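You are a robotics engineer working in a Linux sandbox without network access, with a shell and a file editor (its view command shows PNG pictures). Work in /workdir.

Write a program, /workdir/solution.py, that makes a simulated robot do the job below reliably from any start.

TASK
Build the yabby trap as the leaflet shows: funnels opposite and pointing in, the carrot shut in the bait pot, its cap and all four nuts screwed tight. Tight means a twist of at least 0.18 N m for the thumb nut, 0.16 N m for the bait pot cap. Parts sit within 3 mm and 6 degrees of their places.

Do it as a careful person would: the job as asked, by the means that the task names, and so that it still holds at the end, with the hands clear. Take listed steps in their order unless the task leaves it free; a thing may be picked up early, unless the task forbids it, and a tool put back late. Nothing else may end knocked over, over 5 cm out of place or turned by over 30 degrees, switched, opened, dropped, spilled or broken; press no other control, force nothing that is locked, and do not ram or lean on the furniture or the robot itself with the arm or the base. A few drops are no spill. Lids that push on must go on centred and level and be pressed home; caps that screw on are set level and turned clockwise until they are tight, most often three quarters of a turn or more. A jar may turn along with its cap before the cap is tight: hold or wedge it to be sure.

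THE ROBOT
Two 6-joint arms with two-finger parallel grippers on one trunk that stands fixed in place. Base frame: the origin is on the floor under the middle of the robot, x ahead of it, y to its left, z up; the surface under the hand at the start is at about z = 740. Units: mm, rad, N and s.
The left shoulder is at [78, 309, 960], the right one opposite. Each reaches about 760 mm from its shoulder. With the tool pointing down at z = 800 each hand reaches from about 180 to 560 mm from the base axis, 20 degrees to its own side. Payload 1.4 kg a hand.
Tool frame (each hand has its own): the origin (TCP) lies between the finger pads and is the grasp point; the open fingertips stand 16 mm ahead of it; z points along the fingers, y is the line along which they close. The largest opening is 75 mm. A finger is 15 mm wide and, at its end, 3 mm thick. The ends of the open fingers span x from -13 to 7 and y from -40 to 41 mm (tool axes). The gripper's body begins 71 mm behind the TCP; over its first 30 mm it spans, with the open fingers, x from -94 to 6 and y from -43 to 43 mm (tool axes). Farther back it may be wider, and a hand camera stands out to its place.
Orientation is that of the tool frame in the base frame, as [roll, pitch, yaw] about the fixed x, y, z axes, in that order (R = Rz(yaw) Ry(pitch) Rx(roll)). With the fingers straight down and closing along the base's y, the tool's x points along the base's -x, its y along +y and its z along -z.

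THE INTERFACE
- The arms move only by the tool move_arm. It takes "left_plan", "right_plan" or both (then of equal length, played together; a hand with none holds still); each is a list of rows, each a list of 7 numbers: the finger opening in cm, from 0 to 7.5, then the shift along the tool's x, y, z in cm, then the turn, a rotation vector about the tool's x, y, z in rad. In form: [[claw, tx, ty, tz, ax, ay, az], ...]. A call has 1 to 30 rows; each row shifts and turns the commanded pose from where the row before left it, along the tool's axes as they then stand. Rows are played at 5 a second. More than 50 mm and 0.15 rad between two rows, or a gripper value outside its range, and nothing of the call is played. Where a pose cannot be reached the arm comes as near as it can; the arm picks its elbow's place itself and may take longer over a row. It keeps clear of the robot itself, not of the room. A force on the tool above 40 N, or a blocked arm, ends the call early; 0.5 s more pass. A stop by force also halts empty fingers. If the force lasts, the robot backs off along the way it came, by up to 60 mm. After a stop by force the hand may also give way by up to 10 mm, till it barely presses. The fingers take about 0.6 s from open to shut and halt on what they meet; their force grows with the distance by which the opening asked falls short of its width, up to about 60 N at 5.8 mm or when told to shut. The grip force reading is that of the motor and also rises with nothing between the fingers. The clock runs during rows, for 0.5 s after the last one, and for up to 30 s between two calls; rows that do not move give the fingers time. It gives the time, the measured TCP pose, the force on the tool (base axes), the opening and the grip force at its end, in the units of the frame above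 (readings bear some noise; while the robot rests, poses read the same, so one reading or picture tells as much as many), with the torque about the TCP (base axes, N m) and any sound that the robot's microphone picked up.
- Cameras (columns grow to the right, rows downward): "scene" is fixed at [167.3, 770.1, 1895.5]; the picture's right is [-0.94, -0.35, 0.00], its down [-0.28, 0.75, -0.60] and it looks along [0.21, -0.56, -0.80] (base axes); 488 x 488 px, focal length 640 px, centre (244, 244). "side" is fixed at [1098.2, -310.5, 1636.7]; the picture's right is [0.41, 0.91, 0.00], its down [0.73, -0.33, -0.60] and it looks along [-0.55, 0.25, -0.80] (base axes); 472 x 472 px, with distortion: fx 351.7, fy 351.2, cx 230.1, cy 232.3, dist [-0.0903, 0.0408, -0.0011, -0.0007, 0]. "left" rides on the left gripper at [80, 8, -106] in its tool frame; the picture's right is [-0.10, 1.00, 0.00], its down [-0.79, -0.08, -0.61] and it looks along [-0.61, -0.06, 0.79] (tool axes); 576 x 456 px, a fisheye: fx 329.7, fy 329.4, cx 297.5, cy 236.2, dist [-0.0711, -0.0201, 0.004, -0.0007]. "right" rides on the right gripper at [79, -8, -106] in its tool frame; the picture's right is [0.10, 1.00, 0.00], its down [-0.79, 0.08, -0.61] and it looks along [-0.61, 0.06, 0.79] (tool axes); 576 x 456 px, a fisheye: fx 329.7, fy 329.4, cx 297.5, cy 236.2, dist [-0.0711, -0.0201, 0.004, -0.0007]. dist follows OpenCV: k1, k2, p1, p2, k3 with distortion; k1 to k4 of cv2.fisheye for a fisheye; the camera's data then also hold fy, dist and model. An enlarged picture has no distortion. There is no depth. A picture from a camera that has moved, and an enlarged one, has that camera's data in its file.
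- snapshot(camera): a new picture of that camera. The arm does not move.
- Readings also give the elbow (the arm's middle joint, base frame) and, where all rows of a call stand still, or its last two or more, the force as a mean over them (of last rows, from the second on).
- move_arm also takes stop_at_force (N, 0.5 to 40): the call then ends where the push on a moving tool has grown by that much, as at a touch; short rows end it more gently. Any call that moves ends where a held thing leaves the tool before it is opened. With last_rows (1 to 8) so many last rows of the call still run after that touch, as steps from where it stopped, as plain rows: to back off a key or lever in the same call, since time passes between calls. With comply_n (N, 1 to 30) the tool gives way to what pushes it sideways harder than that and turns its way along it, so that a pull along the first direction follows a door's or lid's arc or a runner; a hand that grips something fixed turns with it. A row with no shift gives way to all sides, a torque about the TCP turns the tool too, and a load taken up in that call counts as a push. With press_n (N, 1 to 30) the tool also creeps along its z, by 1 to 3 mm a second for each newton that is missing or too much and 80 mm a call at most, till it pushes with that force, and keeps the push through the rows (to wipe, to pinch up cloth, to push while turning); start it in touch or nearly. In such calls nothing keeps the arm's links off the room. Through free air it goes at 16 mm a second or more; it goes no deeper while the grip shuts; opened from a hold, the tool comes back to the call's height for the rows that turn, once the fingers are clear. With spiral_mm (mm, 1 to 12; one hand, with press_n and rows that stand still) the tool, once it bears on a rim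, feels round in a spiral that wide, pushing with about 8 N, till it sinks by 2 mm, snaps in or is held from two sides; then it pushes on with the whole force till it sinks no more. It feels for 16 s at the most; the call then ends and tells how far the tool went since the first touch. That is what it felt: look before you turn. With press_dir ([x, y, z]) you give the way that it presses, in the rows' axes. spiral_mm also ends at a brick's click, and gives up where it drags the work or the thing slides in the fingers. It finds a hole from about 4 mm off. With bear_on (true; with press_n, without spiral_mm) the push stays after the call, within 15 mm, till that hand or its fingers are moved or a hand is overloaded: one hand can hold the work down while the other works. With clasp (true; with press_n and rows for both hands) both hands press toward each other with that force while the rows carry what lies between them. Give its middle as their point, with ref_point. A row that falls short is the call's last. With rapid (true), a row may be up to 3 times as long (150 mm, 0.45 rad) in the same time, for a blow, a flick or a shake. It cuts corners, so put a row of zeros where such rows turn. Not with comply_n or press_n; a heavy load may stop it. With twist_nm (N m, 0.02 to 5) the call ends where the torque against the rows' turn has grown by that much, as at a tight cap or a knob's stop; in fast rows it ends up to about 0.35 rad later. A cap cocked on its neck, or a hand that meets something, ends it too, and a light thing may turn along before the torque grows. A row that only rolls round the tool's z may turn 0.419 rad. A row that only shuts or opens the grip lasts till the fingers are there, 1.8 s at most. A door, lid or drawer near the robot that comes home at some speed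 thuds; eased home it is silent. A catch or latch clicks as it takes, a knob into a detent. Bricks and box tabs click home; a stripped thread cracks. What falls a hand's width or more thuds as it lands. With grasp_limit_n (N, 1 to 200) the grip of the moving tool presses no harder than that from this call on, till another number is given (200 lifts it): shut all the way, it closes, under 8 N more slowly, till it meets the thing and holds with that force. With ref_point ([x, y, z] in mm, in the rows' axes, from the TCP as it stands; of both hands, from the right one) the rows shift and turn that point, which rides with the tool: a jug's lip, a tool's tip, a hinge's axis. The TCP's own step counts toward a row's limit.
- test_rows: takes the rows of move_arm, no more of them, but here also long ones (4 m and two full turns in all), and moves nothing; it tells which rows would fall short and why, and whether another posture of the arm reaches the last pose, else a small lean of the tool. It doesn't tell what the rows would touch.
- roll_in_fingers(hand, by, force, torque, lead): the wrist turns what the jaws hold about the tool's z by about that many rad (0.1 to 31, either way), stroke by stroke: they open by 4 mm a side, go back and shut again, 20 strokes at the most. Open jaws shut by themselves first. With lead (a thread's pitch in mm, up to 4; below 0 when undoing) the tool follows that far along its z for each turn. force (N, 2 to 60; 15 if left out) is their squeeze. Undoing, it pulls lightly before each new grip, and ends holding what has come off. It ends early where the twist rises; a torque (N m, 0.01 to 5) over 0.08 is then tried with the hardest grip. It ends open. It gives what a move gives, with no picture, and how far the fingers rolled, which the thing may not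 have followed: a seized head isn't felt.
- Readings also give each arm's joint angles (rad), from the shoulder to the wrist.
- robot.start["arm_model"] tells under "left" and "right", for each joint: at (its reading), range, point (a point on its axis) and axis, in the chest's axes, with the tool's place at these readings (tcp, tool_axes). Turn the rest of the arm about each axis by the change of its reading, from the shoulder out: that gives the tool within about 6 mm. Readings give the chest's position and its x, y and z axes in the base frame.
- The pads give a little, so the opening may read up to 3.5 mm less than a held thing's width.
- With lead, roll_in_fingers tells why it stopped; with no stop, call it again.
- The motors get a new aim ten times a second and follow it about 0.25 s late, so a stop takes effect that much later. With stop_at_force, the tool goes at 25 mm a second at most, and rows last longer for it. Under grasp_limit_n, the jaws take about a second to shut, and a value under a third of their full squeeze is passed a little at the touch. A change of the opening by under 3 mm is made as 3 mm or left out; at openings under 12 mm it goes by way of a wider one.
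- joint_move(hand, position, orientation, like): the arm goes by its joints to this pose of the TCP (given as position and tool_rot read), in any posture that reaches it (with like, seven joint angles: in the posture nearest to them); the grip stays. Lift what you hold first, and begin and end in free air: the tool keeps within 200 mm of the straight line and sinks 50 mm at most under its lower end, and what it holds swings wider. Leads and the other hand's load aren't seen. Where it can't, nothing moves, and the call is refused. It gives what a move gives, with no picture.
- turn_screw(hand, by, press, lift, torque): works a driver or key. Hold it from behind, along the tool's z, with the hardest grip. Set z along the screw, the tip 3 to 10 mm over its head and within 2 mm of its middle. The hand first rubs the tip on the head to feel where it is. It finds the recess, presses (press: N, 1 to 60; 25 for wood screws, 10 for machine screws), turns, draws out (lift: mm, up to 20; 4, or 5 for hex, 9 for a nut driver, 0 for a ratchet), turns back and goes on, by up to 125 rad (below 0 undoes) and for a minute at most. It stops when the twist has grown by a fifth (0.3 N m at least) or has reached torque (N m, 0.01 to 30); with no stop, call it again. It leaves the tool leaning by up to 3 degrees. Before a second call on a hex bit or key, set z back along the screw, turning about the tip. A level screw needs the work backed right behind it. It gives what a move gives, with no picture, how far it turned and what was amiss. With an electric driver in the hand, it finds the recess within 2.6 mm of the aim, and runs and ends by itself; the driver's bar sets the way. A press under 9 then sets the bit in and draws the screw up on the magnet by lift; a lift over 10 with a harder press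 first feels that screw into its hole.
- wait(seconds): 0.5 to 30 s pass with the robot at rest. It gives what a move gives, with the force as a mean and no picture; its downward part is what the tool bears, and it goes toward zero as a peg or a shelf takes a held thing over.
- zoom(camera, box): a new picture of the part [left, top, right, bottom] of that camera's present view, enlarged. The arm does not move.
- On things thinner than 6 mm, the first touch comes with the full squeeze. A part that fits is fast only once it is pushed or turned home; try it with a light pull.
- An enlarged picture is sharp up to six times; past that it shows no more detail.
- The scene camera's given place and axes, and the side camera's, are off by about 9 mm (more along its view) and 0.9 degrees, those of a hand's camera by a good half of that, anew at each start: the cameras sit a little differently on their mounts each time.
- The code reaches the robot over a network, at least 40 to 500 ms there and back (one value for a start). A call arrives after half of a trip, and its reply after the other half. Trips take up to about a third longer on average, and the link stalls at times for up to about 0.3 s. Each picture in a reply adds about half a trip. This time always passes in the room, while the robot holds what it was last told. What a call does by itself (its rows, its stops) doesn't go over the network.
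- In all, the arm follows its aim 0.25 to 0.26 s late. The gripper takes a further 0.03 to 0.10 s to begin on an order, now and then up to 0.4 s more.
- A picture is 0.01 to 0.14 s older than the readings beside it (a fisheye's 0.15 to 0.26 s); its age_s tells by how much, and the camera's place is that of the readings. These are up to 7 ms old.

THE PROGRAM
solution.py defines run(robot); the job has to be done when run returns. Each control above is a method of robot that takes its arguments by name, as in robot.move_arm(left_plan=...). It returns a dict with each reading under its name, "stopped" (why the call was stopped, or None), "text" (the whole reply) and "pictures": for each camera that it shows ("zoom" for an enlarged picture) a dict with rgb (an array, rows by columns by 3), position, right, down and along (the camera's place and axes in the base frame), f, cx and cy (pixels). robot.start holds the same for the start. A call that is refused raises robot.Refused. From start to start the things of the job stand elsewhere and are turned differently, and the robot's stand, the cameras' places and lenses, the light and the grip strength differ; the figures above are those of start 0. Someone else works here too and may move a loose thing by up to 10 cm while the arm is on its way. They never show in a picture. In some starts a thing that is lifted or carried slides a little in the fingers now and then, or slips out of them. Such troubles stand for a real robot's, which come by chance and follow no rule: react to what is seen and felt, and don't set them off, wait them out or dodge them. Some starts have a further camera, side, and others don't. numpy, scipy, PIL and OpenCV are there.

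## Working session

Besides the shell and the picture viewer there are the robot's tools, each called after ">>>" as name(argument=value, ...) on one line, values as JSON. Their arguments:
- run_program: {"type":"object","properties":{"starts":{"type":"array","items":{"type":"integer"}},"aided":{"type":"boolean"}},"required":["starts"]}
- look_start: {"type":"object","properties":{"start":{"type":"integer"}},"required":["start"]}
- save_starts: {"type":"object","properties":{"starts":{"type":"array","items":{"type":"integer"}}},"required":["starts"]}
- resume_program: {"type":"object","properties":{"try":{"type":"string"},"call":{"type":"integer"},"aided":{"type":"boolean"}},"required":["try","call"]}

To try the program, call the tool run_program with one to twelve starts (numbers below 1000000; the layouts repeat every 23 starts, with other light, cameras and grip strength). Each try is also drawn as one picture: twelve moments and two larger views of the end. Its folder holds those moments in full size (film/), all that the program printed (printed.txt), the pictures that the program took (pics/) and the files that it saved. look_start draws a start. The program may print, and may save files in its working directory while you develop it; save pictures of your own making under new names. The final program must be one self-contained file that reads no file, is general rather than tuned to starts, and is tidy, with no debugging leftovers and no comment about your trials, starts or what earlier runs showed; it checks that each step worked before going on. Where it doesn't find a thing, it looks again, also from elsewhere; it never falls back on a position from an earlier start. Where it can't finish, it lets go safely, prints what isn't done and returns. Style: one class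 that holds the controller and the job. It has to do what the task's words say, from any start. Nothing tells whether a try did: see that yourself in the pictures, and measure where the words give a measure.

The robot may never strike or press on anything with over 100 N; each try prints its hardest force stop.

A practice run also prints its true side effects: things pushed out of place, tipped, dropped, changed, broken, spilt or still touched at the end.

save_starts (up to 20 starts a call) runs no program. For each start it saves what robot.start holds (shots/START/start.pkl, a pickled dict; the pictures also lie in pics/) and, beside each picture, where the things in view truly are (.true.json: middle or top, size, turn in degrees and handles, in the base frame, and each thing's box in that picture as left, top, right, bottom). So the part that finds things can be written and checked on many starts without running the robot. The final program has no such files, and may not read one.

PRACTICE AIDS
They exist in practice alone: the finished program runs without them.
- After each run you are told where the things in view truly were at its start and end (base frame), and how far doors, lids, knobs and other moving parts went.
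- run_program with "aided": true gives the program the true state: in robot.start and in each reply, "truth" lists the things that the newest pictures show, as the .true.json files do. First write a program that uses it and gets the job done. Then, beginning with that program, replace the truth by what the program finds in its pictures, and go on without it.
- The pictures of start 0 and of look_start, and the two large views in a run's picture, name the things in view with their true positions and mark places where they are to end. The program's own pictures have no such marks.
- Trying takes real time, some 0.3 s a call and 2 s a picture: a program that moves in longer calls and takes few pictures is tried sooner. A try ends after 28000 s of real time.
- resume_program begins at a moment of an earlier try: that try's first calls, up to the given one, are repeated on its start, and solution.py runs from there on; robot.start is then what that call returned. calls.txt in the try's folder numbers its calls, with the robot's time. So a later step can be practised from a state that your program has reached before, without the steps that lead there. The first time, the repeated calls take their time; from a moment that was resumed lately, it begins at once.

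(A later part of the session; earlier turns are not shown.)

```bash
cd /workdir; cat src/a_geometry.py
```

```text
"""Builds the yabby trap with two soft arms and the cameras on their hands.

One Kalman filter holds the errors of both arms, the mounts of the cameras and the place of
every part; it is fed by fitting edge models of the parts to pictures.  The base is drawn into
the reach of both arms.  Each part is then picked, measured in the hand, felt into its seat and
checked in a picture.  Lengths are in mm, angles in rad, forces in N.
"""
import itertools
import math
from types import SimpleNamespace

import cv2
import numpy as np
from scipy.optimize import linear_sum_assignment
from scipy.sparse.csgraph import dijkstra

PI = math.pi
TABLE = 740.0


# ------------------------------------------------------------------ rigid motions

def spin(axis, angle):
    """Pose(s) turned about the x (0), y (1) or z (2) axis."""
    angle = np.asarray(angle, float)
    pose = np.tile(np.eye(4), angle.shape + (1, 1))
    i, j = (axis + 1) % 3, (axis + 2) % 3
    pose[..., i, i] = pose[..., j, j] = np.cos(angle)
    pose[..., j, i] = np.sin(angle)
    pose[..., i, j] = -np.sin(angle)
    return pose


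def shift(x=0.0, y=0.0, z=0.0):
    """Pose(s) shifted along the axes."""
    x, y, z = np.broadcast_arrays(x, y, z)
    pose = np.tile(np.eye(4), x.shape + (1, 1))
    pose[..., 0, 3], pose[..., 1, 3], pose[..., 2, 3] = x, y, z
    return pose


def inverse(pose):
    return np.linalg.inv(pose)


def motion(vector):
    """The pose of a rotation vector and a shift."""
    pose = shift(*vector[3:])
    pose[:3, :3] = cv2.Rodrigues(np.array(vector[:3], float))[0]
    return pose


def twist(pose):
    """The rotation vector and the shift of a pose."""
    turn = pose[:3, :3]
    axis = np.array([turn[2, 1] - turn[1, 2], turn[0, 2] - turn[2, 0], turn[1, 0] - turn[0, 1]]) / 2
    sine = np.linalg.norm(axis)
    angle = math.atan2(sine, (np.trace(turn) - 1) / 2)
    axis = axis * angle / max(sine, 1e-12) if angle < 3 else cv2.Rodrigues(turn)[0].ravel()
    return np.r_[axis, pose[:3, 3]]


def adjoint(pose):
    """Carries a twist from a body's own axes into those that its pose is given in."""
    turn = pose[:3, :3]
    return np.block([[turn, np.zeros((3, 3))], [np.cross(pose[:3, 3], turn.T).T, turn]])


def carry(pose, points):
    """Points given in a body's axes, in the axes that its pose(s) is given in."""
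    return np.asarray(points, float) @ np.swapaxes(pose[..., :3, :3], -1, -2) + pose[..., None, :3, 3]


def heading(pose):
    return math.atan2(pose[1, 0], pose[0, 0])


def wrap(angle, period=2 * PI):
    return (angle + period / 2) % period - period / 2


def length(vectors):
    return np.sqrt((np.asarray(vectors) ** 2).sum(-1))


def on_table(x, y, yaw=0.0):
    return shift(x, y, TABLE) @ spin(2, yaw)


def between(start, goal, steps, braking=1):
    """Poses on the straight way to a goal; with a braking over 1 they close up toward it."""
    turn, way = twist(inverse(start) @ goal)[:3], goal[:3, 3] - start[:3, 3]
    return np.array([shift(*(way * part)) @ start @ motion(np.r_[turn * part, 0, 0, 0])
                     for part in 1 - np.linspace(1, 0, steps + 1)[1:] ** braking])


# ------------------------------------------------------------------ the arms

SIDE = {"left": 1, "right": -1}
OTHER = {"left": "right", "right": "left"}
DOWN = spin(1, PI)
UPPER_ARM, FOREARM, FOREARM_BEND = 264.0, math.hypot(245, 60), math.atan2(60, 245)
FLANGE_TO_TOOL = np.array([44.0, 0.0, 166.3])
LOWEST = np.array([-2.583, -1.536, FOREARM_BEND + 0.15, -1.536, 0.035, -2.059])
HIGHEST = np.array([3.019, 2.059, 3.054, 1.536, 3.107, 2.059])
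STIFFNESS = np.array([80.0, 80.0, 80.0, 10.0, 10.0, 10.0]) * 1000
FRICTION_LAG = np.array([5.0, 10.5, 5.0, 5.0, 6.0, 5.5]) / 1000
LEVERS = np.array([450, 450, 350, 220, 170, 110])
PLAY = 0.0011
# Typical values and spreads of a joint's offset, play, flex by torque, and backlash by way and by load.
JOINT_ERRORS = np.array([[0] * 6, [0] * 6, [0, 0.7, 1, 6, 3, 0], [-2.3, -0.5, -0.3, 0, -0.7, -0.4],
                         [0, 0, 0, 1, 0.7, 0]]) / 1000
JOINT_SPREADS = np.array([[16] * 6, [PLAY * 1000] * 6, [0.01, 0.7, 1, 4, 4, 0.01], [1.2] + [0.5] * 5,
                          [0.01, 0.01, 0.01, 1, 1, 0.01]]) / 1000
LINK_WEIGHTS = ((1, (0, 0, 130), 15.0), (2, (-50, 0, 120), 10.0), (3, (0, 0, 40), 4.5),
                (4, (0, 0, 20), 4.0), (5, (0, 0, 70), 7.5))


def links(hand, joints):
    """Poses of the six links and of the tool."""
    side, q = SIDE[hand], np.moveaxis(np.asarray(joints, float), -1, 0)
    steps = (shift(60, 300 * side, 960) @ spin(2, -side * q[0]), shift(20) @ spin(1, q[1]),
             shift(z=UPPER_ARM) @ spin(1, q[2]), shift(-60, 0, 245) @ spin(1, q[3]),
             shift(z=74) @ spin(0, side * (PI / 2 - q[4])), spin(2, -side * q[5]), shift(*FLANGE_TO_TOOL))
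    return list(itertools.accumulate(steps, np.matmul))


def solve(hand, tool):
    """Joint angles for tool pose(s), and how far they stay inside their limits."""
    side, turn = SIDE[hand], tool[..., :3, :3]
    wrist = tool[..., :3, 3] - turn @ FLANGE_TO_TOOL - [60, 300 * side, 960]
    bearing = np.arctan2(wrist[..., 1], wrist[..., 0])
    local = spin(2, -bearing)[..., :3, :3] @ turn
    pitch = wrap(np.arctan2(local[..., 0, 2], local[..., 2, 2]) - 2.5) + 2.5
    lean = -np.arcsin(np.clip(local[..., 1, 2], -1, 1))
    rest = (spin(0, -lean) @ spin(1, -pitch))[..., :3, :3] @ local
    roll = np.arctan2(rest[..., 1, 0], rest[..., 0, 0])
    out = length(wrist[..., :2]) - 20 - 74 * np.sin(pitch)
    up = wrist[..., 2] - 74 * np.cos(pitch)
    cosine = (out ** 2 + up ** 2 - UPPER_ARM ** 2 - FOREARM ** 2) / (2 * UPPER_ARM * FOREARM)
    bend = np.arccos(np.clip(cosine, -1, 1))
    shoulder = np.arctan2(out, up) - np.arctan2(FOREARM * np.sin(bend), UPPER_ARM + FOREARM * np.cos(bend))
    elbow = bend + FOREARM_BEND
    joints = np.stack([-side * bearing, shoulder, elbow, pitch - shoulder - elbow,
                       PI / 2 - side * lean, -side * roll], -1)
    return joints, np.minimum(joints - LOWEST, HIGHEST - joints).min(-1)


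def strain(joints):
    """The cost of a rolled wrist and of a stretched elbow, with which the arm would swing."""
    return 0.1 * np.abs(joints[..., 5]) + 4 * np.maximum(1 - joints[..., 2], 0) ** 2


def out_from(hand, pose):
    """How far pose(s) lie from the upright axis of a shoulder."""
    return length(pose[..., :2, 3] - [60, 300 * SIDE[hand]])


def joint_twists(hand, frames):
    """Column by column, the twist that each joint gives to the tool, in the room's axes."""
    side = SIDE[hand]
    axes = np.stack([sign * frame[..., :3, k] for frame, k, sign in
                     zip(frames, (2, 1, 1, 1, 0, 2), (-side, 1, 1, 1, -side, -side))], -1)
    points = np.stack([frame[..., :3, 3] for frame in frames[:6]], -1)
    return np.concatenate([axes, np.cross(points, axes, axis=-2)], -2)


def point_rates(twists, point):
    """How a point moves with each of the twists (3 rows)."""
    return np.cross(twists[..., :3, :], point[..., None], axis=-2) + twists[..., 3:, :]


def own_weight(hand, frames):
    """The torque of the arm's weight on each joint, in N m."""
    twists, torque = joint_twists(hand, frames), 0.0
    for link, centre, weight in LINK_WEIGHTS:
        rising = point_rates(twists, carry(frames[link], [centre])[..., 0, :])[..., 2, :]
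        torque = torque - weight * rising * (np.arange(6) <= link)
    return torque / 1000


def chain(start, end, radius, spacing=None):
    """Balls (x, y, z, radius) along a line."""
    count = int(length(np.subtract(end, start)) / (spacing or radius)) + 2
    return np.c_[np.linspace(start, end, count), np.full(count, radius)]


FINGER_Z = np.array([14.9, 5.0, -12.0, -25.0, -40.0, -52.0, -62.0])
FINGER_THICKNESS = np.array([1.75, 3.44, 6.34, 11.63, 17.79, 22.43, 22.71])


def finger_balls():
    """Balls that fill the finger on the tool's +y side when the hand is shut."""
    rows = [[(x, 0.4, 14.8, 1.2) for x in (-5, 6.8)]]
    for z, radius, back in ((12.5, 2.2, -8), (8, 2.5, -13), (3, 2.9, -18), (-3, 3.3, -24), (-10, 4, -31),
                            (-18, 5.5, -40), (-28, 8, -53), (-40, 11, -76), (-54, 13, -104)):
        rows.append(chain((8 - radius, radius - 0.6, z), (back + radius, radius - 0.6, z), radius, 2.4 * radius))
    return np.vstack(rows)


FINGER = finger_balls()
PALM = np.vstack([chain((x, -38, -86), (x, 38, -86), 17, 26) for x in (-10, -33, -56, -79)]
                 + [chain((-44, 0, -115), (-44, 0, -190), 34)])
CAMERA = np.vstack([chain((x, 0, z), (x, 16, z), 8, 17) for x, z in ((88, -108), (95, -117), (86, -124))]
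                   + [chain((76, 8, -120), (-10, 0, -133), 8, 16)])
ARM = ((1, chain((0, 0, 150), (0, 0, 264), 48)), (2, chain((-45, 0, 0), (-60, 0, 245), 46)),
       (3, np.array([[-45.0, 0, 74, 42], [0, 0, 74, 40]])))


def hand_balls(hand, gap):
    """Balls that fill a hand, in the tool's axes; the camera's come last."""
    finger = FINGER + [0, gap / 2, 0, 0]
    return np.vstack([finger, finger * [1, -1, 1, 1], PALM, CAMERA * [1, SIDE[hand], 1, 1]])


def rough_hand_balls(hand, gap):
    """A few large balls that hold a hand."""
    return np.array([[0, 0, 4, gap / 2 + 14], [-15, 0, -25, gap / 2 + 24], [-25, 0, -72, gap / 2 + 38],
                     [-75, 0, -72, gap / 2 + 38], [-44, 0, -140, 42], [-44, 0, -190, 40],
                     [88, 8 * SIDE[hand], -116, 22], [50, 0, -125, 20], [15, 0, -130, 20]])


def carry_balls(pose, balls):
    centres = carry(pose, balls[..., :3])
    return np.concatenate([centres, np.broadcast_to(balls[..., 3:], centres.shape[:-1] + (1,))], -1)


def arm_balls(hand, joints, tool_balls):
    frames = links(hand, joints)
    return np.concatenate([carry_balls(frames[link], balls) for link, balls in ARM + ((6, tool_balls),)], -2)


# ------------------------------------------------------------------ shapes of the parts

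SLABS = np.array([[1, 0, 0], [0, 1, 0], [0, 0, 1], [0.7071, 0.7071, 0], [0.7071, -0.7071, 0]])
ROD_SPAN, ROD_TOP, POST_HEIGHT, WALL_LENGTH, WALL_HEIGHT = 112.0, 142.0, 112.0, 210.0, 105.0
POT_TOP, SOCKET_FLOOR, RIM_THICKNESS, GRIP_HEIGHT = 46.2, 10.0, 6.5, 36.0
POST_TOP = SOCKET_FLOOR + POST_HEIGHT
QUARTERS = spin(2, np.arange(4) * PI / 2)
CORNERS = QUARTERS @ shift(ROD_SPAN, ROD_SPAN)
SLOTS = QUARTERS @ shift(0, -ROD_SPAN, 16)
RACK_SLOTS = shift(0, np.array([-79.0, -25.0, 29.0, 83.0]), 8) @ spin(0, 0.04)


def block(low, high, pose=np.eye(4)):
    """A solid: its pose, and its half widths across the five SLABS."""
    half = np.subtract(high, low) / 2
    return pose @ shift(*np.add(low, half)), np.r_[half, [(half[0] + half[1]) * 0.7071] * 2]


def drum(radius, bottom, top, pose=np.eye(4)):
    return pose @ shift(z=(bottom + top) / 2), np.array([radius, radius, (top - bottom) / 2, radius, radius])


def circle(radius, count=24):
    angles = np.arange(count) * 2 * PI / count
    return np.c_[np.cos(angles), np.sin(angles)] * radius * (1 + (PI / count) ** 2 / 3)


def rectangle(half_x, half_y=None):
    return np.array([[1, 1], [-1, 1], [-1, -1], [1, -1]]) * [half_x, half_y or half_x]


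def prism(outline, bottom, top, pose=np.eye(4), creases="", parts="tbv"):
    """Edges of a prism whose outline has the material on its left.

    An edge is five rows: its two ends, the normals of its two faces, and whether it also shows
    between two lit faces.  The letters name the top, the bottom and the upright edges.
    """
    edges, count = [], len(outline)
    along = np.roll(outline, -1, 0) - outline
    normals = np.c_[along[:, 1], -along[:, 0], np.zeros(count)] / length(along)[:, None]
    for i in range(count):
        here, there = outline[i], outline[(i + 1) % count]
        for part, start, end, face in (("t", (*here, top), (*there, top), (0, 0, 1)),
                                       ("b", (*here, bottom), (*there, bottom), (0, 0, -1)),
                                       ("v", (*here, bottom), (*here, top), normals[i - 1])):
            hollow = part == "v" and np.cross(normals[i - 1], normals[i])[2] < 0
            if part in parts and not hollow:
                edges.append([*carry(pose, [start, end]), pose[:3, :3] @ normals[i], pose[:3, :3] @ face,
                              [part in creases] * 3])
    return edges


def shape(edges, solids, colour=None, weight=0.0, leading=((0, 0, 0),)):
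    """The model of a part: edges to see it by, solids and balls that fill it, and the points that enter first."""
    balls = []
    for pose, half in solids:
        radius = min(max(half[:3].min(), 7.0), 14.0)
        axes = [np.linspace(-span, span, int(span / radius + 1.9)) for span in np.maximum(half[:3] - radius, 0)]
        centres = carry(pose, list(itertools.product(*axes)))
        balls.append(np.c_[centres, np.full(len(centres), radius)])
    return SimpleNamespace(edges=np.array(edges, float), solids=solids, colour=colour, weight=weight,
                           leading=np.array(leading, float),
                           balls=np.vstack(balls) if balls else np.zeros((0, 4)))


def joined(whole, part, pose):
    """A shape with another one added at a pose."""
    edges = part.edges.copy()
    edges[:, :2], edges[:, 2:4] = carry(pose, edges[:, :2]), edges[:, 2:4] @ pose[:3, :3].T
    solids = whole.solids + [(pose @ solid, half) for solid, half in part.solids]
    return shape(np.vstack([whole.edges, edges]), solids)


def base_shape():
    edges = (prism(rectangle(127), 0, 16, creases="t") + prism(rectangle(100)[::-1], 6, 16, creases="t", parts="t")
             + prism(circle(21.6), 22, POT_TOP, parts="tv")
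             + prism(circle(17.6)[::-1], 6, POT_TOP, creases="t", parts="t"))
    solids = [drum(21.6, 0, POT_TOP), block((-100, -100, 0), (100, 100, 6))]
    for quarter, corner in zip(QUARTERS, CORNERS):
        edges += prism(circle(3, 12), 22, ROD_TOP - 1, corner, parts="v")
        edges += prism(circle(2, 8), 0, ROD_TOP, corner, creases="t", parts="t")
        solids += [block((100, -127, 0), (127, 127, 16), quarter), drum(3, 16, ROD_TOP, corner)]
    return shape(edges, solids)


def post_shape():
    face = [(11, -2.5, 0), (6, -2.5, 0), (6, 2.5, 0), (11, 2.5, 0), (11, 11, 0)]
    outline = carry(QUARTERS, face).reshape(-1, 3)[:, :2]
    edges = (prism(outline, 0, POST_HEIGHT, creases="tb")
             + prism(rectangle(3.5)[::-1], 0, POST_HEIGHT, creases="tb", parts="tb"))
    return shape(edges, [block((-11, -11, 0), (11, 11, POST_HEIGHT))], weight=1.0)


def wall_shape(funnel):
    solids = [block((-WALL_LENGTH / 2, -2, 0), (WALL_LENGTH / 2, 2, WALL_HEIGHT))]
    if funnel:
        solids.append(drum(35, 0, 20, shift(z=WALL_HEIGHT / 2) @ spin(0, -PI / 2)))
    return shape(prism(rectangle(WALL_LENGTH / 2, 1.75), 0, WALL_HEIGHT), solids, "green", 0.5,
                 [(end * WALL_LENGTH / 2, 0, 0) for end in (-1, 1)])


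def rack_shape():
    """The rack, which is seen by the four walls that stand in it."""
    edges = [edge for slot in RACK_SLOTS for edge in prism(rectangle(WALL_LENGTH / 2, 1.75), 0, WALL_HEIGHT, slot)]
    solids = [block((-85, -102, 0), (85, 106, 8))] + [block((x, -95, 8), (x + 20, 99, 28)) for x in (-82, 62)]
    return shape(edges, solids, "green")


def rim_shape():
    along_x = shift(z=GRIP_HEIGHT) @ spin(1, PI / 2)
    edges = prism(rectangle(125), 0, RIM_THICKNESS) + prism(rectangle(99)[::-1], 0, RIM_THICKNESS)
    solids = [drum(13, -28, 28, along_x), drum(3, -108, 108, along_x)]
    for quarter in QUARTERS:
        solids.append(block((99, -125, 0), (125, 125, RIM_THICKNESS), quarter))
    solids += [drum(4, RIM_THICKNESS, GRIP_HEIGHT, shift(x)) for x in (-109, 109)]
    return shape(edges, solids, None, 2.0, CORNERS[:, :3, 3])


def leaflet_shape():
    """A board of the size A3 that leans back on its foot."""
    lean = spin(1, PI / 6)
    return shape(prism(rectangle(1, 210), 0, 297, lean),
                 [block((-1, -210, 0), (3, 210, 297), lean), block((0, -210, 0), (190, 210, 1))])


def lathe(profile, pose=np.eye(4), count=36):
    """Outline edges of a convex body turned from (radius, height) pairs that rise."""
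    profile = np.array([(0, profile[0][1]), *profile, (0, profile[-1][1])], float)
    slope = np.diff(profile, axis=0)
    normals = np.c_[slope[:, 1], np.zeros(len(slope)), -slope[:, 0]] / length(slope)[:, None]
    corners = np.c_[profile[:, 0] * (1 + (PI / count) ** 2 / 3), np.zeros(len(profile)), profile[:, 1]]
    edges, none = [], np.zeros(3)
    for k in range(count):
        before, here, middle, there = pose @ spin(2, (k + np.array([-0.5, 0, 0.5, 1])) * 2 * PI / count)
        points, faces = carry(here, corners), normals @ middle[:3, :3].T
        for i in range(1, len(profile) - 1):
            edges.append([points[i], carry(there, corners)[i], faces[i - 1], faces[i], none])
            if i < len(profile) - 2:
                edges.append([points[i], points[i + 1], before[:3, :3] @ normals[i], faces[i], none])
    return edges


def round_shape(profile, colour, weight):
    radius, height = np.max(profile, 0)
    return shape(lathe(profile), [drum(radius, 0, height)], colour, weight)


def fingers_shape(gap):
    """The outlines of the two fingers as the hand's own camera sees them."""
    edges = []
    for side in (-1, 1):
        outer = np.c_[7.87 + (16 - FINGER_Z) * 0.011, gap / 2 + FINGER_THICKNESS, FINGER_Z]
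        inner = np.array([[-50, gap / 2 + 1.94, -33.2], [-5.36, gap / 2 - 0.81, 14.9], [7.87, gap / 2 - 0.81, 14.9]])
        for line, outward in ((outer, side), (inner, -side)):
            line = line * [1, side, 1]
            edges += [[start, end, (-1, outward * 0.01, 1), (1, 0, -1), (1, 1, 1)] for start, end in zip(line, line[1:])]
    return shape(edges, [])


SHAPES = {"base": base_shape(), "post": post_shape(), "mesh wall": wall_shape(False),
          "funnel wall": wall_shape(True), "rack": rack_shape(), "rim": rim_shape(), "leaflet": leaflet_shape(),
          "fingers": fingers_shape(75),
          "nut": round_shape(((13.1, 2.4), (13.1, 12.4)), "brass", 0.4),
          "cap": round_shape(((25.9, 0), (25.9, 22.7), (24.2, 24.4)), "orange", 0.2),
          "carrot": round_shape(((13.0, 0), (14.6, 9.4), (14.5, 47.5), (13.6, 48.6)), "orange", 0.3)}
KIT = {"base": 1, "rack": 1, "leaflet": 1, "rim": 1, "cap": 1, "carrot": 1, "nut": 4, "post": 4,
       "mesh wall": 2, "funnel wall": 2}
ROUND = ("nut", "cap", "carrot")
# Radius and half height of the parts that can topple, and the tilts from which they fall back upright.
TOPPLING = {"nut": (13.1, 6.2, (0, 0.35, 0.7)), "cap": (25.9, 12.2, (0, 0.35, 0.6)),
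            "carrot": (14.5, 24.3, (0, 0.17)), "post": (11.0, POST_HEIGHT / 2, (0,))}
TRUNK = (block((-70, -440, 770), (160, 440, 862)), drum(45, 860, 1900),
         drum(62, 860, 990, shift(60, 300)), drum(62, 860, 990, shift(60, -300)))
SQUARE = block((-127, -127, 0), (127, 127, ROD_TOP))
LAYER = block((-200, -900, TABLE), (1000, 900, TABLE + ROD_TOP))


def tilted(kind, tilt):
    """The pose of a part that touches the table at a tilt, with its middle over the origin."""
    radius, middle, _ = TOPPLING.get(kind, (0, 0, ()))
    return shift(z=radius * abs(math.sin(tilt)) + middle * abs(math.cos(tilt))) @ spin(1, tilt) @ shift(z=-middle)


def room_between(solids, balls, far=45.0):
    """The least room, up to a far limit, between the solids and the balls (last two axes)."""
    flat = balls.reshape(-1, 4)
    room = np.full(len(flat), far)
    for pose, half in solids:
        extent = np.abs(pose[:3, :3]) @ half[:3] + far
        near = np.flatnonzero(flat[:, 2] - flat[:, 3] < pose[2, 3] + extent[2])
        for axis in (1, 0):
            near = near[np.abs(flat[near, axis] - pose[axis, 3]) - flat[near, 3] < extent[axis]]
        if len(near):
            beyond = np.abs((flat[near, :3] - pose[:3, 3]) @ (pose[:3, :3] @ SLABS.T)) - half
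            distance = np.maximum(length(np.maximum(beyond[:, :3], 0)), beyond.max(1))
            room[near] = np.minimum(room[near], distance - flat[near, 3])
    return room.reshape(balls.shape[:-1]).min(-1)


def room_to_balls(others, balls):
    """The least room between two sets of balls; the second may have further leading axes."""
    square = ((balls[..., :3] ** 2).sum(-1)[..., None] - 2 * balls[..., :3] @ others[:, :3].T
              + (others[:, :3] ** 2).sum(-1))
    return (np.sqrt(np.maximum(square, 0)) - others[:, 3] - balls[..., 3:]).min((-1, -2))


def hidden(points, solids, balls):
    """Which points (camera axes) lie behind the solids or the balls."""
    distance = length(points)
    rays = points / distance[:, None]
    depth = rays @ balls[:, :3].T
    aside = length(balls[:, :3]) ** 2 - depth ** 2
    covered = ((aside < balls[:, 3] ** 2) & (depth > 0) & (depth < distance[:, None] + balls[:, 3] / 2)).any(1)
    for pose, half in solids:
        normals = pose[:3, :3] @ SLABS.T
        inner = half - 0.4
        if half[3] == half[0]:
            inner = inner * [0.92, 0.92, 1, 0.92, 0.92]
        rate, middle = rays @ normals + 1e-9, pose[:3, 3] @ normals
        first, second = (middle - inner) / rate, (middle + inner) / rate
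        enter, leave = np.minimum(first, second).max(1), np.maximum(first, second).min(1)
        covered |= (enter < leave) & (leave > 0) & (enter < distance)
    return covered


# ------------------------------------------------------------------ how the parts are held and where they go

PAD = np.array([[1.0, 0.0, 9.0]])
BACK_OFF = 60.0
UPRIGHT_REACH = 438.0
SLIDE = (0.01, 0.03, 0.01, 1.0, 0.1, 2.0)  # sigmas of a part's creep in the fingers
NUDGE = (0, 0, 0.002, 0.5, 0.5, 0)  # sigmas of the base's creep on the table
STRAY = (0.001, 0.001, 0.002, 0.4, 0.4, 0.15)  # sigmas of what the filter may miss about a standing part
RACKED = (0.04, 0.002, 0.006, 2, 1.5, 0.7)  # sigmas of a wall's place in its slot of the rack
ALL_ROUND, BOTH_WAYS = np.arange(24) * PI / 12, (0, PI)
TILTS = np.radians([0, 10, 20, 30, 37, 44, 50])
WALL_PINCH = WALL_HEIGHT - 9


def grasps(points, yaws, tilts, best_tilt=None, leans=(0.0,)):
    """Tool poses in a part's axes that put the pads on one of the points (x, z, cost), and their costs."""
    rows = np.array([(*point, yaw, tilt, lean) for point in points for yaw in yaws for tilt in tilts for lean in leans])
    x, z, cost, yaw, tilt, lean = rows.T
    poses = spin(2, yaw) @ shift(x, 0, z) @ spin(0, lean) @ spin(1, -tilt) @ DOWN @ shift(*-PAD[0])
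    return poses, cost + 2 * lean ** 2 + (0 if best_tilt is None else 2 * (tilt - best_tilt) ** 2)


def hold(grasp_set, width, opening, lift, squeeze=200, clear_of=()):
    """A way to hold a part: the grasps, the fingers' gap on it and before it, and how far it is first lifted."""
    poses, costs = grasp_set
    hands = np.vstack([hand_balls(hand, opening) for hand in SIDE])
    room = np.min([room_between(clear_of, carry_balls(poses @ shift(z=-back), hands)) for back in (0, 30, 60)], 0)
    return SimpleNamespace(grasps=poses[room > 6], costs=(costs + 3 / room)[room > 6], width=width, opening=opening,
                           lift=lift, squeeze=squeeze)


def seats(places, height, yaws, contact, sinks=0.0):
    """Place by place, the poses on the base at which a part is let go.

    With them go the height at which it first touches and how far it sinks afterwards.
    """
    poses = (places @ shift(z=height))[:, None] @ spin(2, np.array(yaws, float))
    return SimpleNamespace(places=poses, contact=contact, rise=contact + 25 - poses[0, 0, 2, 3], sinks=sinks)


WALL_HOLD = hold(grasps([(x, WALL_PINCH, abs(x) / 80) for x in (0, -25, 25, -50, -70)], BOTH_WAYS, TILTS[:6], 0.35),
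                 3, 26, 45)
HOLDS = {"nut": hold(grasps([(0, 10, 0), (0, 12.2, 0.3)], ALL_ROUND, TILTS, 0), 24, 48, 35),
         "cap": hold(grasps([(0, 17, 0)], ALL_ROUND, TILTS, 0), 51, 75, 35),
         "upright cap": hold(grasps([(0, 17, 0)], ALL_ROUND, [0], 0), 51, 75, 35),
         "carrot": hold(grasps([(0, 45, 0)], ALL_ROUND, TILTS, 0), 28, 54, 35, 20),
         "post": hold(grasps([(0, 80, 0), (0, 95, 0.2), (0, 105, 0.5)], ALL_ROUND[::6], np.r_[TILTS, 0.98, 1.08], 0.45),
                      22, 48, 30),
         "mesh wall": WALL_HOLD, "funnel wall": WALL_HOLD,
         "give wall": hold(grasps([(-70, WALL_PINCH, 0)], BOTH_WAYS, TILTS[4:5], 0), 3, 26, 45),
         "take wall": hold(grasps([(-50, WALL_PINCH, 0)], BOTH_WAYS, TILTS[5:6], 0), 3, 30, 0),
         "rim": hold(grasps([(x, GRIP_HEIGHT, abs(x) / 60) for x in (0, -10)], BOTH_WAYS, TILTS[:6], 0.2,
                            np.radians(np.arange(-50, 51, 10))), 25, 48, 30),
         "wire": hold(grasps([(x, GRIP_HEIGHT - 1, 0) for x in (-60, -80)], BOTH_WAYS, TILTS, 0.5), 5, 34, 0),
         "base": hold(grasps([(0, 36, 0)], ALL_ROUND, TILTS, 0.5), 43, 75, 0, clear_of=SHAPES["base"].solids[1:])}
ANY_TILT = np.radians(np.arange(-177.5, 180, 5))
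RIGHTING = {kind: hold(grasps([(0, z, 0) for z in heights], BOTH_WAYS, ANY_TILT), HOLDS[kind].width,
                       HOLDS[kind].opening, 35, HOLDS[kind].squeeze)
            for kind, heights in (("nut", (3, 7.4, 10)), ("cap", (8, 17)), ("carrot", (35,)), ("post", (80,)))}
MIDDLE = np.eye(4)[None]
# In the leaflet's order.  The rim's handle runs along the funnel walls.
SEATS = {"carrot": seats(MIDDLE, 20, ALL_ROUND, POT_TOP), "cap": seats(MIDDLE, 45.2, ALL_ROUND, POT_TOP, 7.2),
         "post": seats(CORNERS, SOCKET_FLOOR, ALL_ROUND[::6], ROD_TOP),
         "mesh wall": seats(SLOTS[1::2], 0, BOTH_WAYS, POST_TOP), "funnel wall": seats(SLOTS[::2], 0, [0], POST_TOP),
         "rim": seats(MIDDLE, POST_TOP, BOTH_WAYS, ROD_TOP), "nut": seats(CORNERS, 135.5, ALL_ROUND, ROD_TOP, 5.5)}
THREADS = {"nut": SimpleNamespace(pitch=1.0, tight=360.0, grasp=grasps([(0, 11.5, 0)], [0], [0], 0)[0][0]),
           "cap": SimpleNamespace(pitch=4.0, tight=280.0, grasp=grasps([(0, 17, 0)], [0], [0], 0)[0][0])}
```

```bash
cd /workdir; cat src/c_core.py
```

```text
# ------------------------------------------------------------------ the controller

class Setback(Exception):
    """A step did not work."""


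class Body:
    """A part, a camera or a piece of the robot: its pose from its parent and its states in the filter."""

    def __init__(self, kind, parent, local, index):
        self.kind, self.parent, self.local, self.index = kind, parent, local, index
        self.shape = SHAPES.get(kind)
        self.known = self.done = self.strayed = False
        self.seat = None


class TrapBuilder:
    """The controller of the two arms, what it believes about the room, and the job."""

    def __init__(self, robot):
        self.robot = robot
        self.reply = robot.start
        self.random = np.random.default_rng(1)
        self.covariance = np.zeros((0, 0))
        self.bodies, self.arms, self.cameras = [], {}, {}
        self.lenses = pictures = robot.start["pictures"]
        trunk = self.add("frame", None, shift(60, 0, 960), [0.02, 0.025, 1e-4, 2, 2, 2])
        for hand, side in SIDE.items():
            joints = self.read_joints(hand)
            arm = SimpleNamespace(joints=joints, aim=joints.copy(), in_step=False, claw=75.0, gap=75.0, load=None,
                                  hold=None, way=np.zeros(6), sag=np.zeros(6), errors=JOINT_ERRORS.copy(),
                                  index=self.extend(JOINT_SPREADS.ravel()),
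                                  mount=inverse(links(hand, joints)[6]) @ camera_pose(pictures[hand]))
            arm.root = self.add("frame", trunk, shift(0, 300 * side), [0.006, 0.006, 1e-4, 2.5, 2.5, 2])
            arm.tool = self.add("fingers", hand, np.eye(4), [0.002] * 3 + [1.0, 1.0, 1.5])
            self.arms[hand] = arm
            self.cameras[hand] = self.add("camera", arm.tool, arm.mount, [0.007] * 3 + [3.2, 3.2, 5.6])
        for name in set(pictures) - set(SIDE):
            self.cameras[name] = self.add("camera", None, camera_pose(pictures[name]), [0.012] * 3 + [7, 7, 14])
        self.parts = [self.add(kind, None, np.eye(4), np.ones(6)) for kind, count in KIT.items() for _ in range(count)]
        self.base, self.rack, self.leaflet = self.parts[:3]
        self.views, self.table_depth = [], None

    # -------------------------------------------------------------- what is believed

    def extend(self, sigmas):
        """Adds states to the filter and gives their indices."""
        size = len(self.covariance)
        self.covariance = np.pad(self.covariance, (0, len(sigmas)))
        self.covariance[size:, size:] = np.diag(np.square(sigmas))
        return slice(size, size + len(sigmas))

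    def add(self, kind, parent, local, sigmas):
        """A new body; its parent is another body, a hand's name or, for the room, None."""
        self.bodies.append(Body(kind, parent, local, self.extend(sigmas)))
        return self.bodies[-1]

    def rebase(self, body, parent, local, sigmas, about=np.eye(4)):
        """Believes a body anew; the sigmas hold in the axes given as a pose in the body."""
        body.parent, body.local = parent, local
        self.covariance[body.index, :] = self.covariance[:, body.index] = 0
        self.loosen(body, sigmas, about)

    def loosen(self, body, sigmas, about=np.eye(4)):
        root = adjoint(about) * sigmas
        self.covariance[body.index, body.index] += root @ root.T

    def error_terms(self, hand, joints, way):
        """What each row of JOINT_ERRORS is multiplied by (last two axes)."""
        torque = own_weight(hand, links(hand, joints))
        return np.stack(np.broadcast_arrays(1.0, 1.0, torque, way, np.tanh(torque / 0.05)), -2)

    def joint_errors(self, hand, joints, way):
        """True minus read joint angles."""
        return (self.error_terms(hand, joints, way) * self.arms[hand].errors).sum(-2)

    def true_joints(self, hand):
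        arm = self.arms[hand]
        return arm.joints + self.joint_errors(hand, arm.joints, arm.way)

    def stand(self, hand):
        """Takes poses from an arm's own reckoning into the room."""
        return self.pose(self.arms[hand].root) @ shift(-60, -300 * SIDE[hand], -960)

    def pose(self, body):
        if body is None:
            return np.eye(4)
        if isinstance(body, str):
            return self.stand(body) @ links(body, self.true_joints(body))[6]
        return self.pose(body.parent) @ body.local

    def tool(self, hand):
        return self.pose(self.arms[hand].tool)

    def rates(self, body):
        """The twist of a body (room's axes) for a change of each state."""
        if body is None:
            return np.zeros((6, len(self.covariance)))
        if isinstance(body, str):
            arm = self.arms[body]
            rates = self.rates(arm.root)
            twists = adjoint(self.stand(body)) @ joint_twists(body, links(body, self.true_joints(body)))
            rates[:, arm.index] = np.hstack([twists * term for term in self.error_terms(body, arm.joints, arm.way)])
            return rates
        rates = self.rates(body.parent)
        rates[:, body.index] += adjoint(self.pose(body))
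        return rates

    def relation(self, observer, body):
        """A body's pose from an observer, and its twist (own axes) for a change of each state."""
        pose = self.pose(body)
        return inverse(self.pose(observer)) @ pose, adjoint(inverse(pose)) @ (self.rates(body) - self.rates(observer))

    def correct(self, change):
        for arm in self.arms.values():
            arm.errors = arm.errors + change[arm.index].reshape(-1, 6)
        for body in self.bodies:
            body.local = body.local @ motion(change[body.index])

    def learn(self, observer, body, seen, information):
        """An iterated Kalman update by a measured pose of a body from an observer."""
        floor = np.diag([0.0015 ** 2] * 3 + [0.12 ** 2] * 3)
        information = np.linalg.solve(np.eye(6) + information @ floor, information)
        total = np.zeros(len(self.covariance))
        for _ in range(3):
            pose, rates = self.relation(observer, body)
            shared = self.covariance @ rates.T
            gain = shared @ np.linalg.solve(np.eye(6) + information @ rates @ shared, information)
            change = gain @ (twist(inverse(pose) @ seen) + rates @ total) - total
            self.correct(change)
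            total += change
        self.covariance -= gain @ shared.T
        self.covariance = (self.covariance + self.covariance.T) / 2

    def solids(self, leave_out=()):
        """The solids of the robot's trunk and of all parts whose places are known; those done belong to the base."""
        solids = list(TRUNK)
        for part in self.parts:
            if part.known and not part.done and part not in leave_out:
                pose = self.pose(part)
                solids += [(pose @ solid, half) for solid, half in part.shape.solids]
        return solids

    def balls(self, hand, joints, tool_balls):
        return carry_balls(self.stand(hand), arm_balls(hand, joints, tool_balls))

    # -------------------------------------------------------------- seeing

    def picture(self, camera, box=None):
        if box is None:
            picture = self.robot.snapshot(camera=camera)["pictures"][camera]
        else:
            picture = self.robot.zoom(camera=camera, box=[float(edge) for edge in box])["pictures"]["zoom"]
        if camera in SIDE:
            self.note_joints(camera, solve(camera, camera_pose(picture) @ inverse(self.arms[camera].mount))[0])
        return dict(picture, camera=camera)

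    def close_up(self, camera, points, border=10.0):
        """A picture that is enlarged to points in the room, with a border in mm."""
        lens = self.lenses[camera]
        points = carry(inverse(self.pose(self.cameras[camera])), points)
        size = np.array(lens["rgb"].shape[1::-1])
        pixels = project(lens, points).clip(0, size)
        scale = lens["f"] / length(points).min()
        side = max(np.ptp(pixels, axis=0).max() + 2 * border * scale, size[0] * scale / 5, size[0] / 6)
        if side > 0.8 * size.min():
            return self.picture(camera)
        corner = ((pixels.min(0) + pixels.max(0) - side) / 2).clip(0, size - side)
        return self.picture(camera, np.r_[corner, corner + side])

    def scenery(self, camera, body, eye):
        """What may hide a body from a camera at a pose, in that camera's axes."""
        to_camera = inverse(eye)
        if body.kind == "fingers":
            return OPEN_VIEW
        balls = []
        for hand, arm in self.arms.items():
            in_tool = hand_balls(hand, arm.gap)
            if hand == camera:
                balls.append(carry_balls(inverse(self.cameras[hand].local), in_tool[:-len(CAMERA)]) + [0, 0, 0, 0.5])
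            else:
                in_room = self.balls(hand, self.true_joints(hand), carry_balls(arm.tool.local, in_tool))
                balls.append(carry_balls(to_camera, in_room) + [0, 0, 0, 2])
        return SimpleNamespace(solids=[(to_camera @ pose, half) for pose, half in self.solids([body])],
                               balls=np.vstack(balls))

    def insight(self, hand, tool, body):
        """How much a picture that a hand takes at a pose would tell about a body."""
        eye = tool @ self.cameras[hand].local
        pose = inverse(eye) @ self.pose(body)
        edges = edge_points(self.lenses[hand], body.shape, pose, self.scenery(hand, body, eye), 12.0)
        _, normals, rates, _ = edge_pixels(self.lenses[hand], pose, edges)
        across = np.einsum("ni,nij->nj", normals, rates) * [0.01, 0.01, 0.01, 1, 1, 1]
        return np.linalg.slogdet(np.eye(6) + across.T @ across)[1]

    def match(self, picture, body):
        """Fits a body to a picture, near where it is believed to be."""
        camera = self.cameras[picture["camera"]]
        expected, rates = self.relation(camera, body)
        spread = rates @ self.covariance @ rates.T + np.diag([1e-4 ** 2] * 3 + [0.02 ** 2] * 3)
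        return fit_edges(picture, body.shape, expected, spread, self.scenery(picture["camera"], body, self.pose(camera)))

    def measure(self, picture, body, least=0.45):
        """Fits a body to a picture and, where it matches, learns from that."""
        fit = self.match(picture, body)
        if fit is None or fit.match < least or fit.surprise > 6:
            return False
        self.learn(self.cameras[picture["camera"]], body, fit.seen, fit.information)
        return True

    def track(self, picture, body, sigmas, about=np.eye(4)):
        """Measures a body that may have shifted by some sigmas or, if that fits clearly better, by much more."""
        before, best = self.covariance, (0.45, None, self.covariance)
        for factor, handicap in ((1, 0.0), (4, 1.0), (12, 1.6)):
            self.covariance = before.copy()
            self.loosen(body, np.multiply(sigmas, factor), about)
            fit = self.match(picture, body)
            if fit is not None and fit.surprise < 6 and fit.match - handicap / fit.points ** 0.5 > best[0]:
                best = fit.match - handicap / fit.points ** 0.5, fit, self.covariance
            if best[0] > 0.72:
                break
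        _, fit, self.covariance = best
        if fit is not None:
            self.learn(self.cameras[picture["camera"]], body, fit.seen, fit.information)
        return fit is not None

    def outline(self, body):
        return carry(self.pose(body), body.shape.edges[:, :2].reshape(-1, 3))

    # -------------------------------------------------------------- moving

    def read_joints(self, hand):
        roll, pitch, yaw = self.reply[hand + "_tool_rot"]
        read = shift(*self.reply[hand + "_position"]) @ spin(2, yaw) @ spin(1, pitch) @ spin(0, roll)
        return solve(hand, read)[0]

    def note_joints(self, hand, joints):
        """Takes a new reading; the farther the joints have turned, the less is known of their play."""
        arm = self.arms[hand]
        travel = np.maximum(np.abs(joints - arm.joints) - 0.001, 0)
        arm.way = np.clip(arm.way + np.sign(joints - arm.joints) * travel / 0.002, -1, 1)
        kept = np.exp(-travel.sum() / 2 - np.minimum(travel, 0.01) * 20)
        play = np.arange(arm.index.start + 6, arm.index.start + 12)
        arm.errors[1] *= kept
        self.covariance[play, :] *= kept[:, None]
        self.covariance[:, play] *= kept
        self.covariance[play, play] += (1 - kept ** 2) * PLAY ** 2
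        arm.joints = joints

    def call(self, control, **arguments):
        self.reply = getattr(self.robot, control)(**arguments)
        for hand, arm in self.arms.items():
            self.note_joints(hand, self.read_joints(hand))
            arm.gap = self.reply[hand + "_finger_gap"]
        return self.reply["stopped"]

    def check_load(self, hand, stopped):
        arm = self.arms[hand]
        if arm.load is not None and (arm.gap < 0.4 * arm.hold.width or "left the tool" in (stopped or "")):
            part, arm.load = arm.load, None
            raise self.lose(part, "slipped out of the fingers")

    def lose(self, part, how):
        """Forgets where a part is, save as a hint for the search; gives the setback to raise."""
        if part.parent is self.rack or self.holder(part):
            self.loosen(part, RACKED)
        else:
            self.rebase(part, None, on_table(*self.pose(part)[:2, 3]), np.ones(6))
            part.known, part.strayed, part.seat = False, True, None
        return Setback(f"the {part.kind} {how}")

    def play(self, hand, aims, **options):
        """Commands a series of joint angles, one a row; gives the reason if it was stopped."""
        arm = self.arms[hand]
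        aims = np.clip(aims, LOWEST - [0, 0, 0.1, 0, 0, 0], HIGHEST)
        fine = [arm.aim]
        for aim in aims:
            step = twist(inverse(links(hand, fine[-1])[6]) @ links(hand, aim)[6])
            count = int(max(length(step[:3]) / 0.13, length(step[3:]) / 44) / (3 if options.get("rapid") else 1)) + 1
            fine += list(np.linspace(fine[-1], aim, count + 1)[1:])
        poses = links(hand, fine)[6]
        steps = [twist(step) for step in inverse(poses[:-1]) @ poses[1:]]
        rows = [[float(value) for value in (arm.claw / 10, *step[3:] / 10, *step[:3])] for step in steps]
        for first in range(0, len(rows), 30):
            stopped = self.call("move_arm", **{hand + "_plan": rows[first:first + 30]}, **options)
            arm.aim = fine[min(first + 30, len(rows))]
            arm.in_step &= "out of reach" not in self.reply["text"]
            if stopped:
                arm.aim, arm.in_step = arm.joints.copy(), False
            self.check_load(hand, stopped)
            if stopped:
                return stopped
        return None

    def get_in_step(self, hand):
        """In free air, gives the arm its aim as a whole pose, so that both sides agree on it again."""
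        arm = self.arms[hand]
        if not arm.in_step:
            aim = links(hand, arm.aim)[6]
            angles = [math.atan2(aim[2, 1], aim[2, 2]), -math.asin(aim[2, 0]), heading(aim)]
            try:
                arm.in_step = not self.call("joint_move", hand=hand, position=aim[:3, 3].tolist(), orientation=angles)
            except self.robot.Refused:
                arm.in_step = False

    def giving(self, hand, joints, force, point):
        """How far the joints give way when a point of the tool presses with a force."""
        frames = links(hand, joints)
        rates = point_rates(joint_twists(hand, frames), carry(frames[6], [point])[..., 0, :])
        return (np.asarray(force, float)[..., None] * rates).sum(-2) / STIFFNESS

    def holding(self, hand, joints):
        """How far the aim has to lie ahead of joints that stand still with their load."""
        arm = self.arms[hand]
        if arm.load is None:
            return arm.sag
        centre = carry(arm.load.local, [arm.load.shape.balls[:, :3].mean(0)])[0]
        return arm.sag + self.giving(hand, joints, (0, 0, arm.load.shape.weight), centre)

    def follow(self, hand, path, rest=1, free=True, push=0.0, **options):
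        """Follows true joint angles, commanding ahead by the joints' friction, the load and a push."""
        arm, path = self.arms[hand], np.array(path)
        ways, way, turned = [], np.zeros(6), self.true_joints(hand)
        for joints in path:
            moving = np.abs(joints - turned) > 0.002
            way, turned = np.where(moving, np.sign(joints - turned), way), np.where(moving, joints, turned)
            ways.append(way)
        ways = np.array(ways)
        path = path - self.joint_errors(hand, path, np.where(ways == 0, arm.way, ways))
        aims = path + ways * FRICTION_LAG + self.holding(hand, path) + push
        last_turn = np.array([np.r_[0, np.flatnonzero(column != column[-1])][-1] for column in ways.T])
        far = np.abs(path[-1] - np.vstack([arm.joints, path[1:]])[last_turn, range(6)]) > 0.02
        stopped = self.play(hand, np.vstack([aims] + [aims[-1]] * rest), **options)
        if not stopped:
            arm.way = np.where(far, way, arm.way)
            if free:
                arm.sag = arm.sag + 0.3 * far * np.clip(path[-1] - arm.joints, -0.03, 0.03)
        return stopped

    def reach(self, hand, tool):
        """True joint angles for tool pose(s), and their distance from the limits."""
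        return solve(hand, inverse(self.stand(hand)) @ tool @ inverse(self.arms[hand].tool.local))

    def slide(self, hand, goal, step=12.0, **options):
        """Moves the tool on a straight line, and slowly at its end."""
        start = self.tool(hand)
        way = twist(inverse(start) @ goal)
        steps = int(1.5 * max(length(way[3:]), length(way[:3]) * 200) / step) + 1
        return self.follow(hand, self.reach(hand, between(start, goal, steps, 1.7))[0], **options)

    def grip(self, hand, claw, rows=2, **options):
        self.arms[hand].claw = claw
        return self.play(hand, [self.arms[hand].aim] * rows, **options)

    def room_check(self, hand, leave_out=(), gap=None, grasping=False):
        """A function that gives the room round the arm and its load for joint angles.

        For grasping, only the arm counts; the other will be out of the way, and the table may come near.
        """
        arm, other = self.arms[hand], OTHER[hand]
        gap = arm.gap if gap is None else gap
        load = np.zeros((0, 4))
        if arm.load is not None and not grasping:
            load = carry_balls(arm.load.local, arm.load.shape.balls)
        fine = carry_balls(arm.tool.local, np.vstack([hand_balls(hand, gap), load]))
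        rough = np.vstack([rough_hand_balls(hand, gap), load[::4]])
        solids = self.solids([*leave_out, arm.load]) + [LAYER] * bool(self.missing())
        neighbour = self.balls(other, self.true_joints(other), rough_hand_balls(other, self.arms[other].gap))

        def room(joints):
            own = self.balls(hand, joints, fine)
            height = (own[..., 2] - own[..., 3]).min(-1) - TABLE
            if grasping:
                return np.minimum(room_between(solids, own), 8 * (height - 1.5))
            return np.min([room_between(solids, own), height, room_to_balls(neighbour, self.balls(hand, joints, rough))], 0)
        return room

    def route(self, hand, goal):
        """Corners of a free way in joint space (a lazily checked road map), or None."""
        room, ends = self.room_check(hand), np.array([self.true_joints(hand), goal])
        at_ends = room(ends)

        def free(start, end, wanted):
            points = np.linspace(start, end, int(length((end - start) * LEVERS) / 16) + 3)
            needed = (at_ends - 1 + 0.12 * length((points[:, None] - ends) * LEVERS)).min(1)
            return (room(points) >= np.minimum(needed, wanted)).all()

        def tighten(corners):
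            for part, k in itertools.product((0.5, 0.5, 0.3), range(1, len(corners) - 1)):
                nearer = corners[k] + part * ((corners[k - 1] + corners[k + 1]) / 2 - corners[k])
                if free(corners[k - 1], nearer, 28) and free(nearer, corners[k + 1], 28):
                    corners[k] = nearer
            return corners

        for wanted in (28, 20, 12):
            if free(*ends, wanted):
                return ends
            nodes = ends[0] + (ends[1] - ends[0]) * self.random.uniform(-0.2, 1.2, (90, 1)).clip(0, 1)
            lifted = shift(z=self.random.uniform(30, 190, 60)) @ links(hand, nodes[:60])[6]
            nodes[:60] = solve(hand, lifted)[0]
            scatter = self.random.normal([0, -0.2, 0, 0, 0, 0], [0.2, 0.25, 0.3, 0.35, 0.25, 0.3], (90, 6))
            nodes = (nodes + scatter * np.linspace(0, 1.1, 90)[:, None] ** 2).clip(LOWEST + 0.1, HIGHEST - 0.05)
            nodes = np.vstack([ends, nodes[room(nodes) > wanted]])
            cost, checked = length((nodes[:, None] - nodes) * LEVERS) ** 1.2 + 100, set()
            for _ in range(200):
                before, way = dijkstra(cost, indices=1, return_predecessors=True)[1], [0]
                while way[-1] > 1 or len(way) == 1:
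                    way.append(before[way[-1]])
                if way[-1] < 0:
                    break
                for edge in set(zip(way, way[1:])) - checked:
                    if not free(*nodes[list(edge)], wanted):
                        cost[edge] = cost[edge[::-1]] = 0
                        break
                    checked.add(edge)
                else:
                    return tighten(nodes[way])
        return None

    def travel(self, hand, goal):
        """Moves the tool to a pose by a free way; tells whether there is one."""
        self.get_in_step(hand)
        joints, margin = self.reach(hand, goal)
        corners = self.route(hand, joints) if margin > 0 else None
        if corners is None:
            return False
        path = []
        for start, end in zip(corners, corners[1:]):
            tools = links(hand, np.linspace(start, end, 8))[6]
            way = np.sum([length(twist(step).reshape(2, 3)) for step in inverse(tools[:-1]) @ tools[1:]], 0)
            parts = np.linspace(0, 1, int(max(way[0] / 0.1, way[1] / 30)) + 4)[1:]
            path += list(start + (end - start) * (parts - 0.11 * np.sin(2 * PI * parts))[:, None])
        if self.follow(hand, path) or length((self.tool(hand) - goal)[:3, 3]) > 35:
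            self.arms[hand].aim, self.arms[hand].in_step = self.arms[hand].joints.copy(), False
            raise Setback(f"the {hand} arm was stopped on its way")
        return True

    def viewpoints(self, hand, target, distances):
        """Free tool poses, drawn at random, from which a hand's camera has a point in the clear part of its picture."""
        lows, highs = np.transpose([distances, (0.1, 1.35), (-2.6, 2.6), (-0.7, 0.7), (-0.4, 0.4), (0.15, 0.5)])
        distance, slope, bearing, roll, aside, ahead = self.random.uniform(lows, highs, (12000, 6)).T
        eyes = shift(*target) @ spin(2, bearing) @ spin(1, slope) @ shift(-distance) @ spin(0, roll) @ spin(2, aside)
        tools = eyes @ spin(1, ahead - PI / 2) @ DOWN @ shift(*-self.arms[hand].mount[:3, 3])
        joints, margin = self.reach(hand, tools)
        good = np.flatnonzero((margin > 0.1) & (np.abs(joints[:, 4] - PI / 2) < 0.8) & (out_from(hand, tools) < 480))[:400]
        good = good[self.room_check(hand, gap=75)(joints[good]) > 20]
        return tools[good], joints[good]
```

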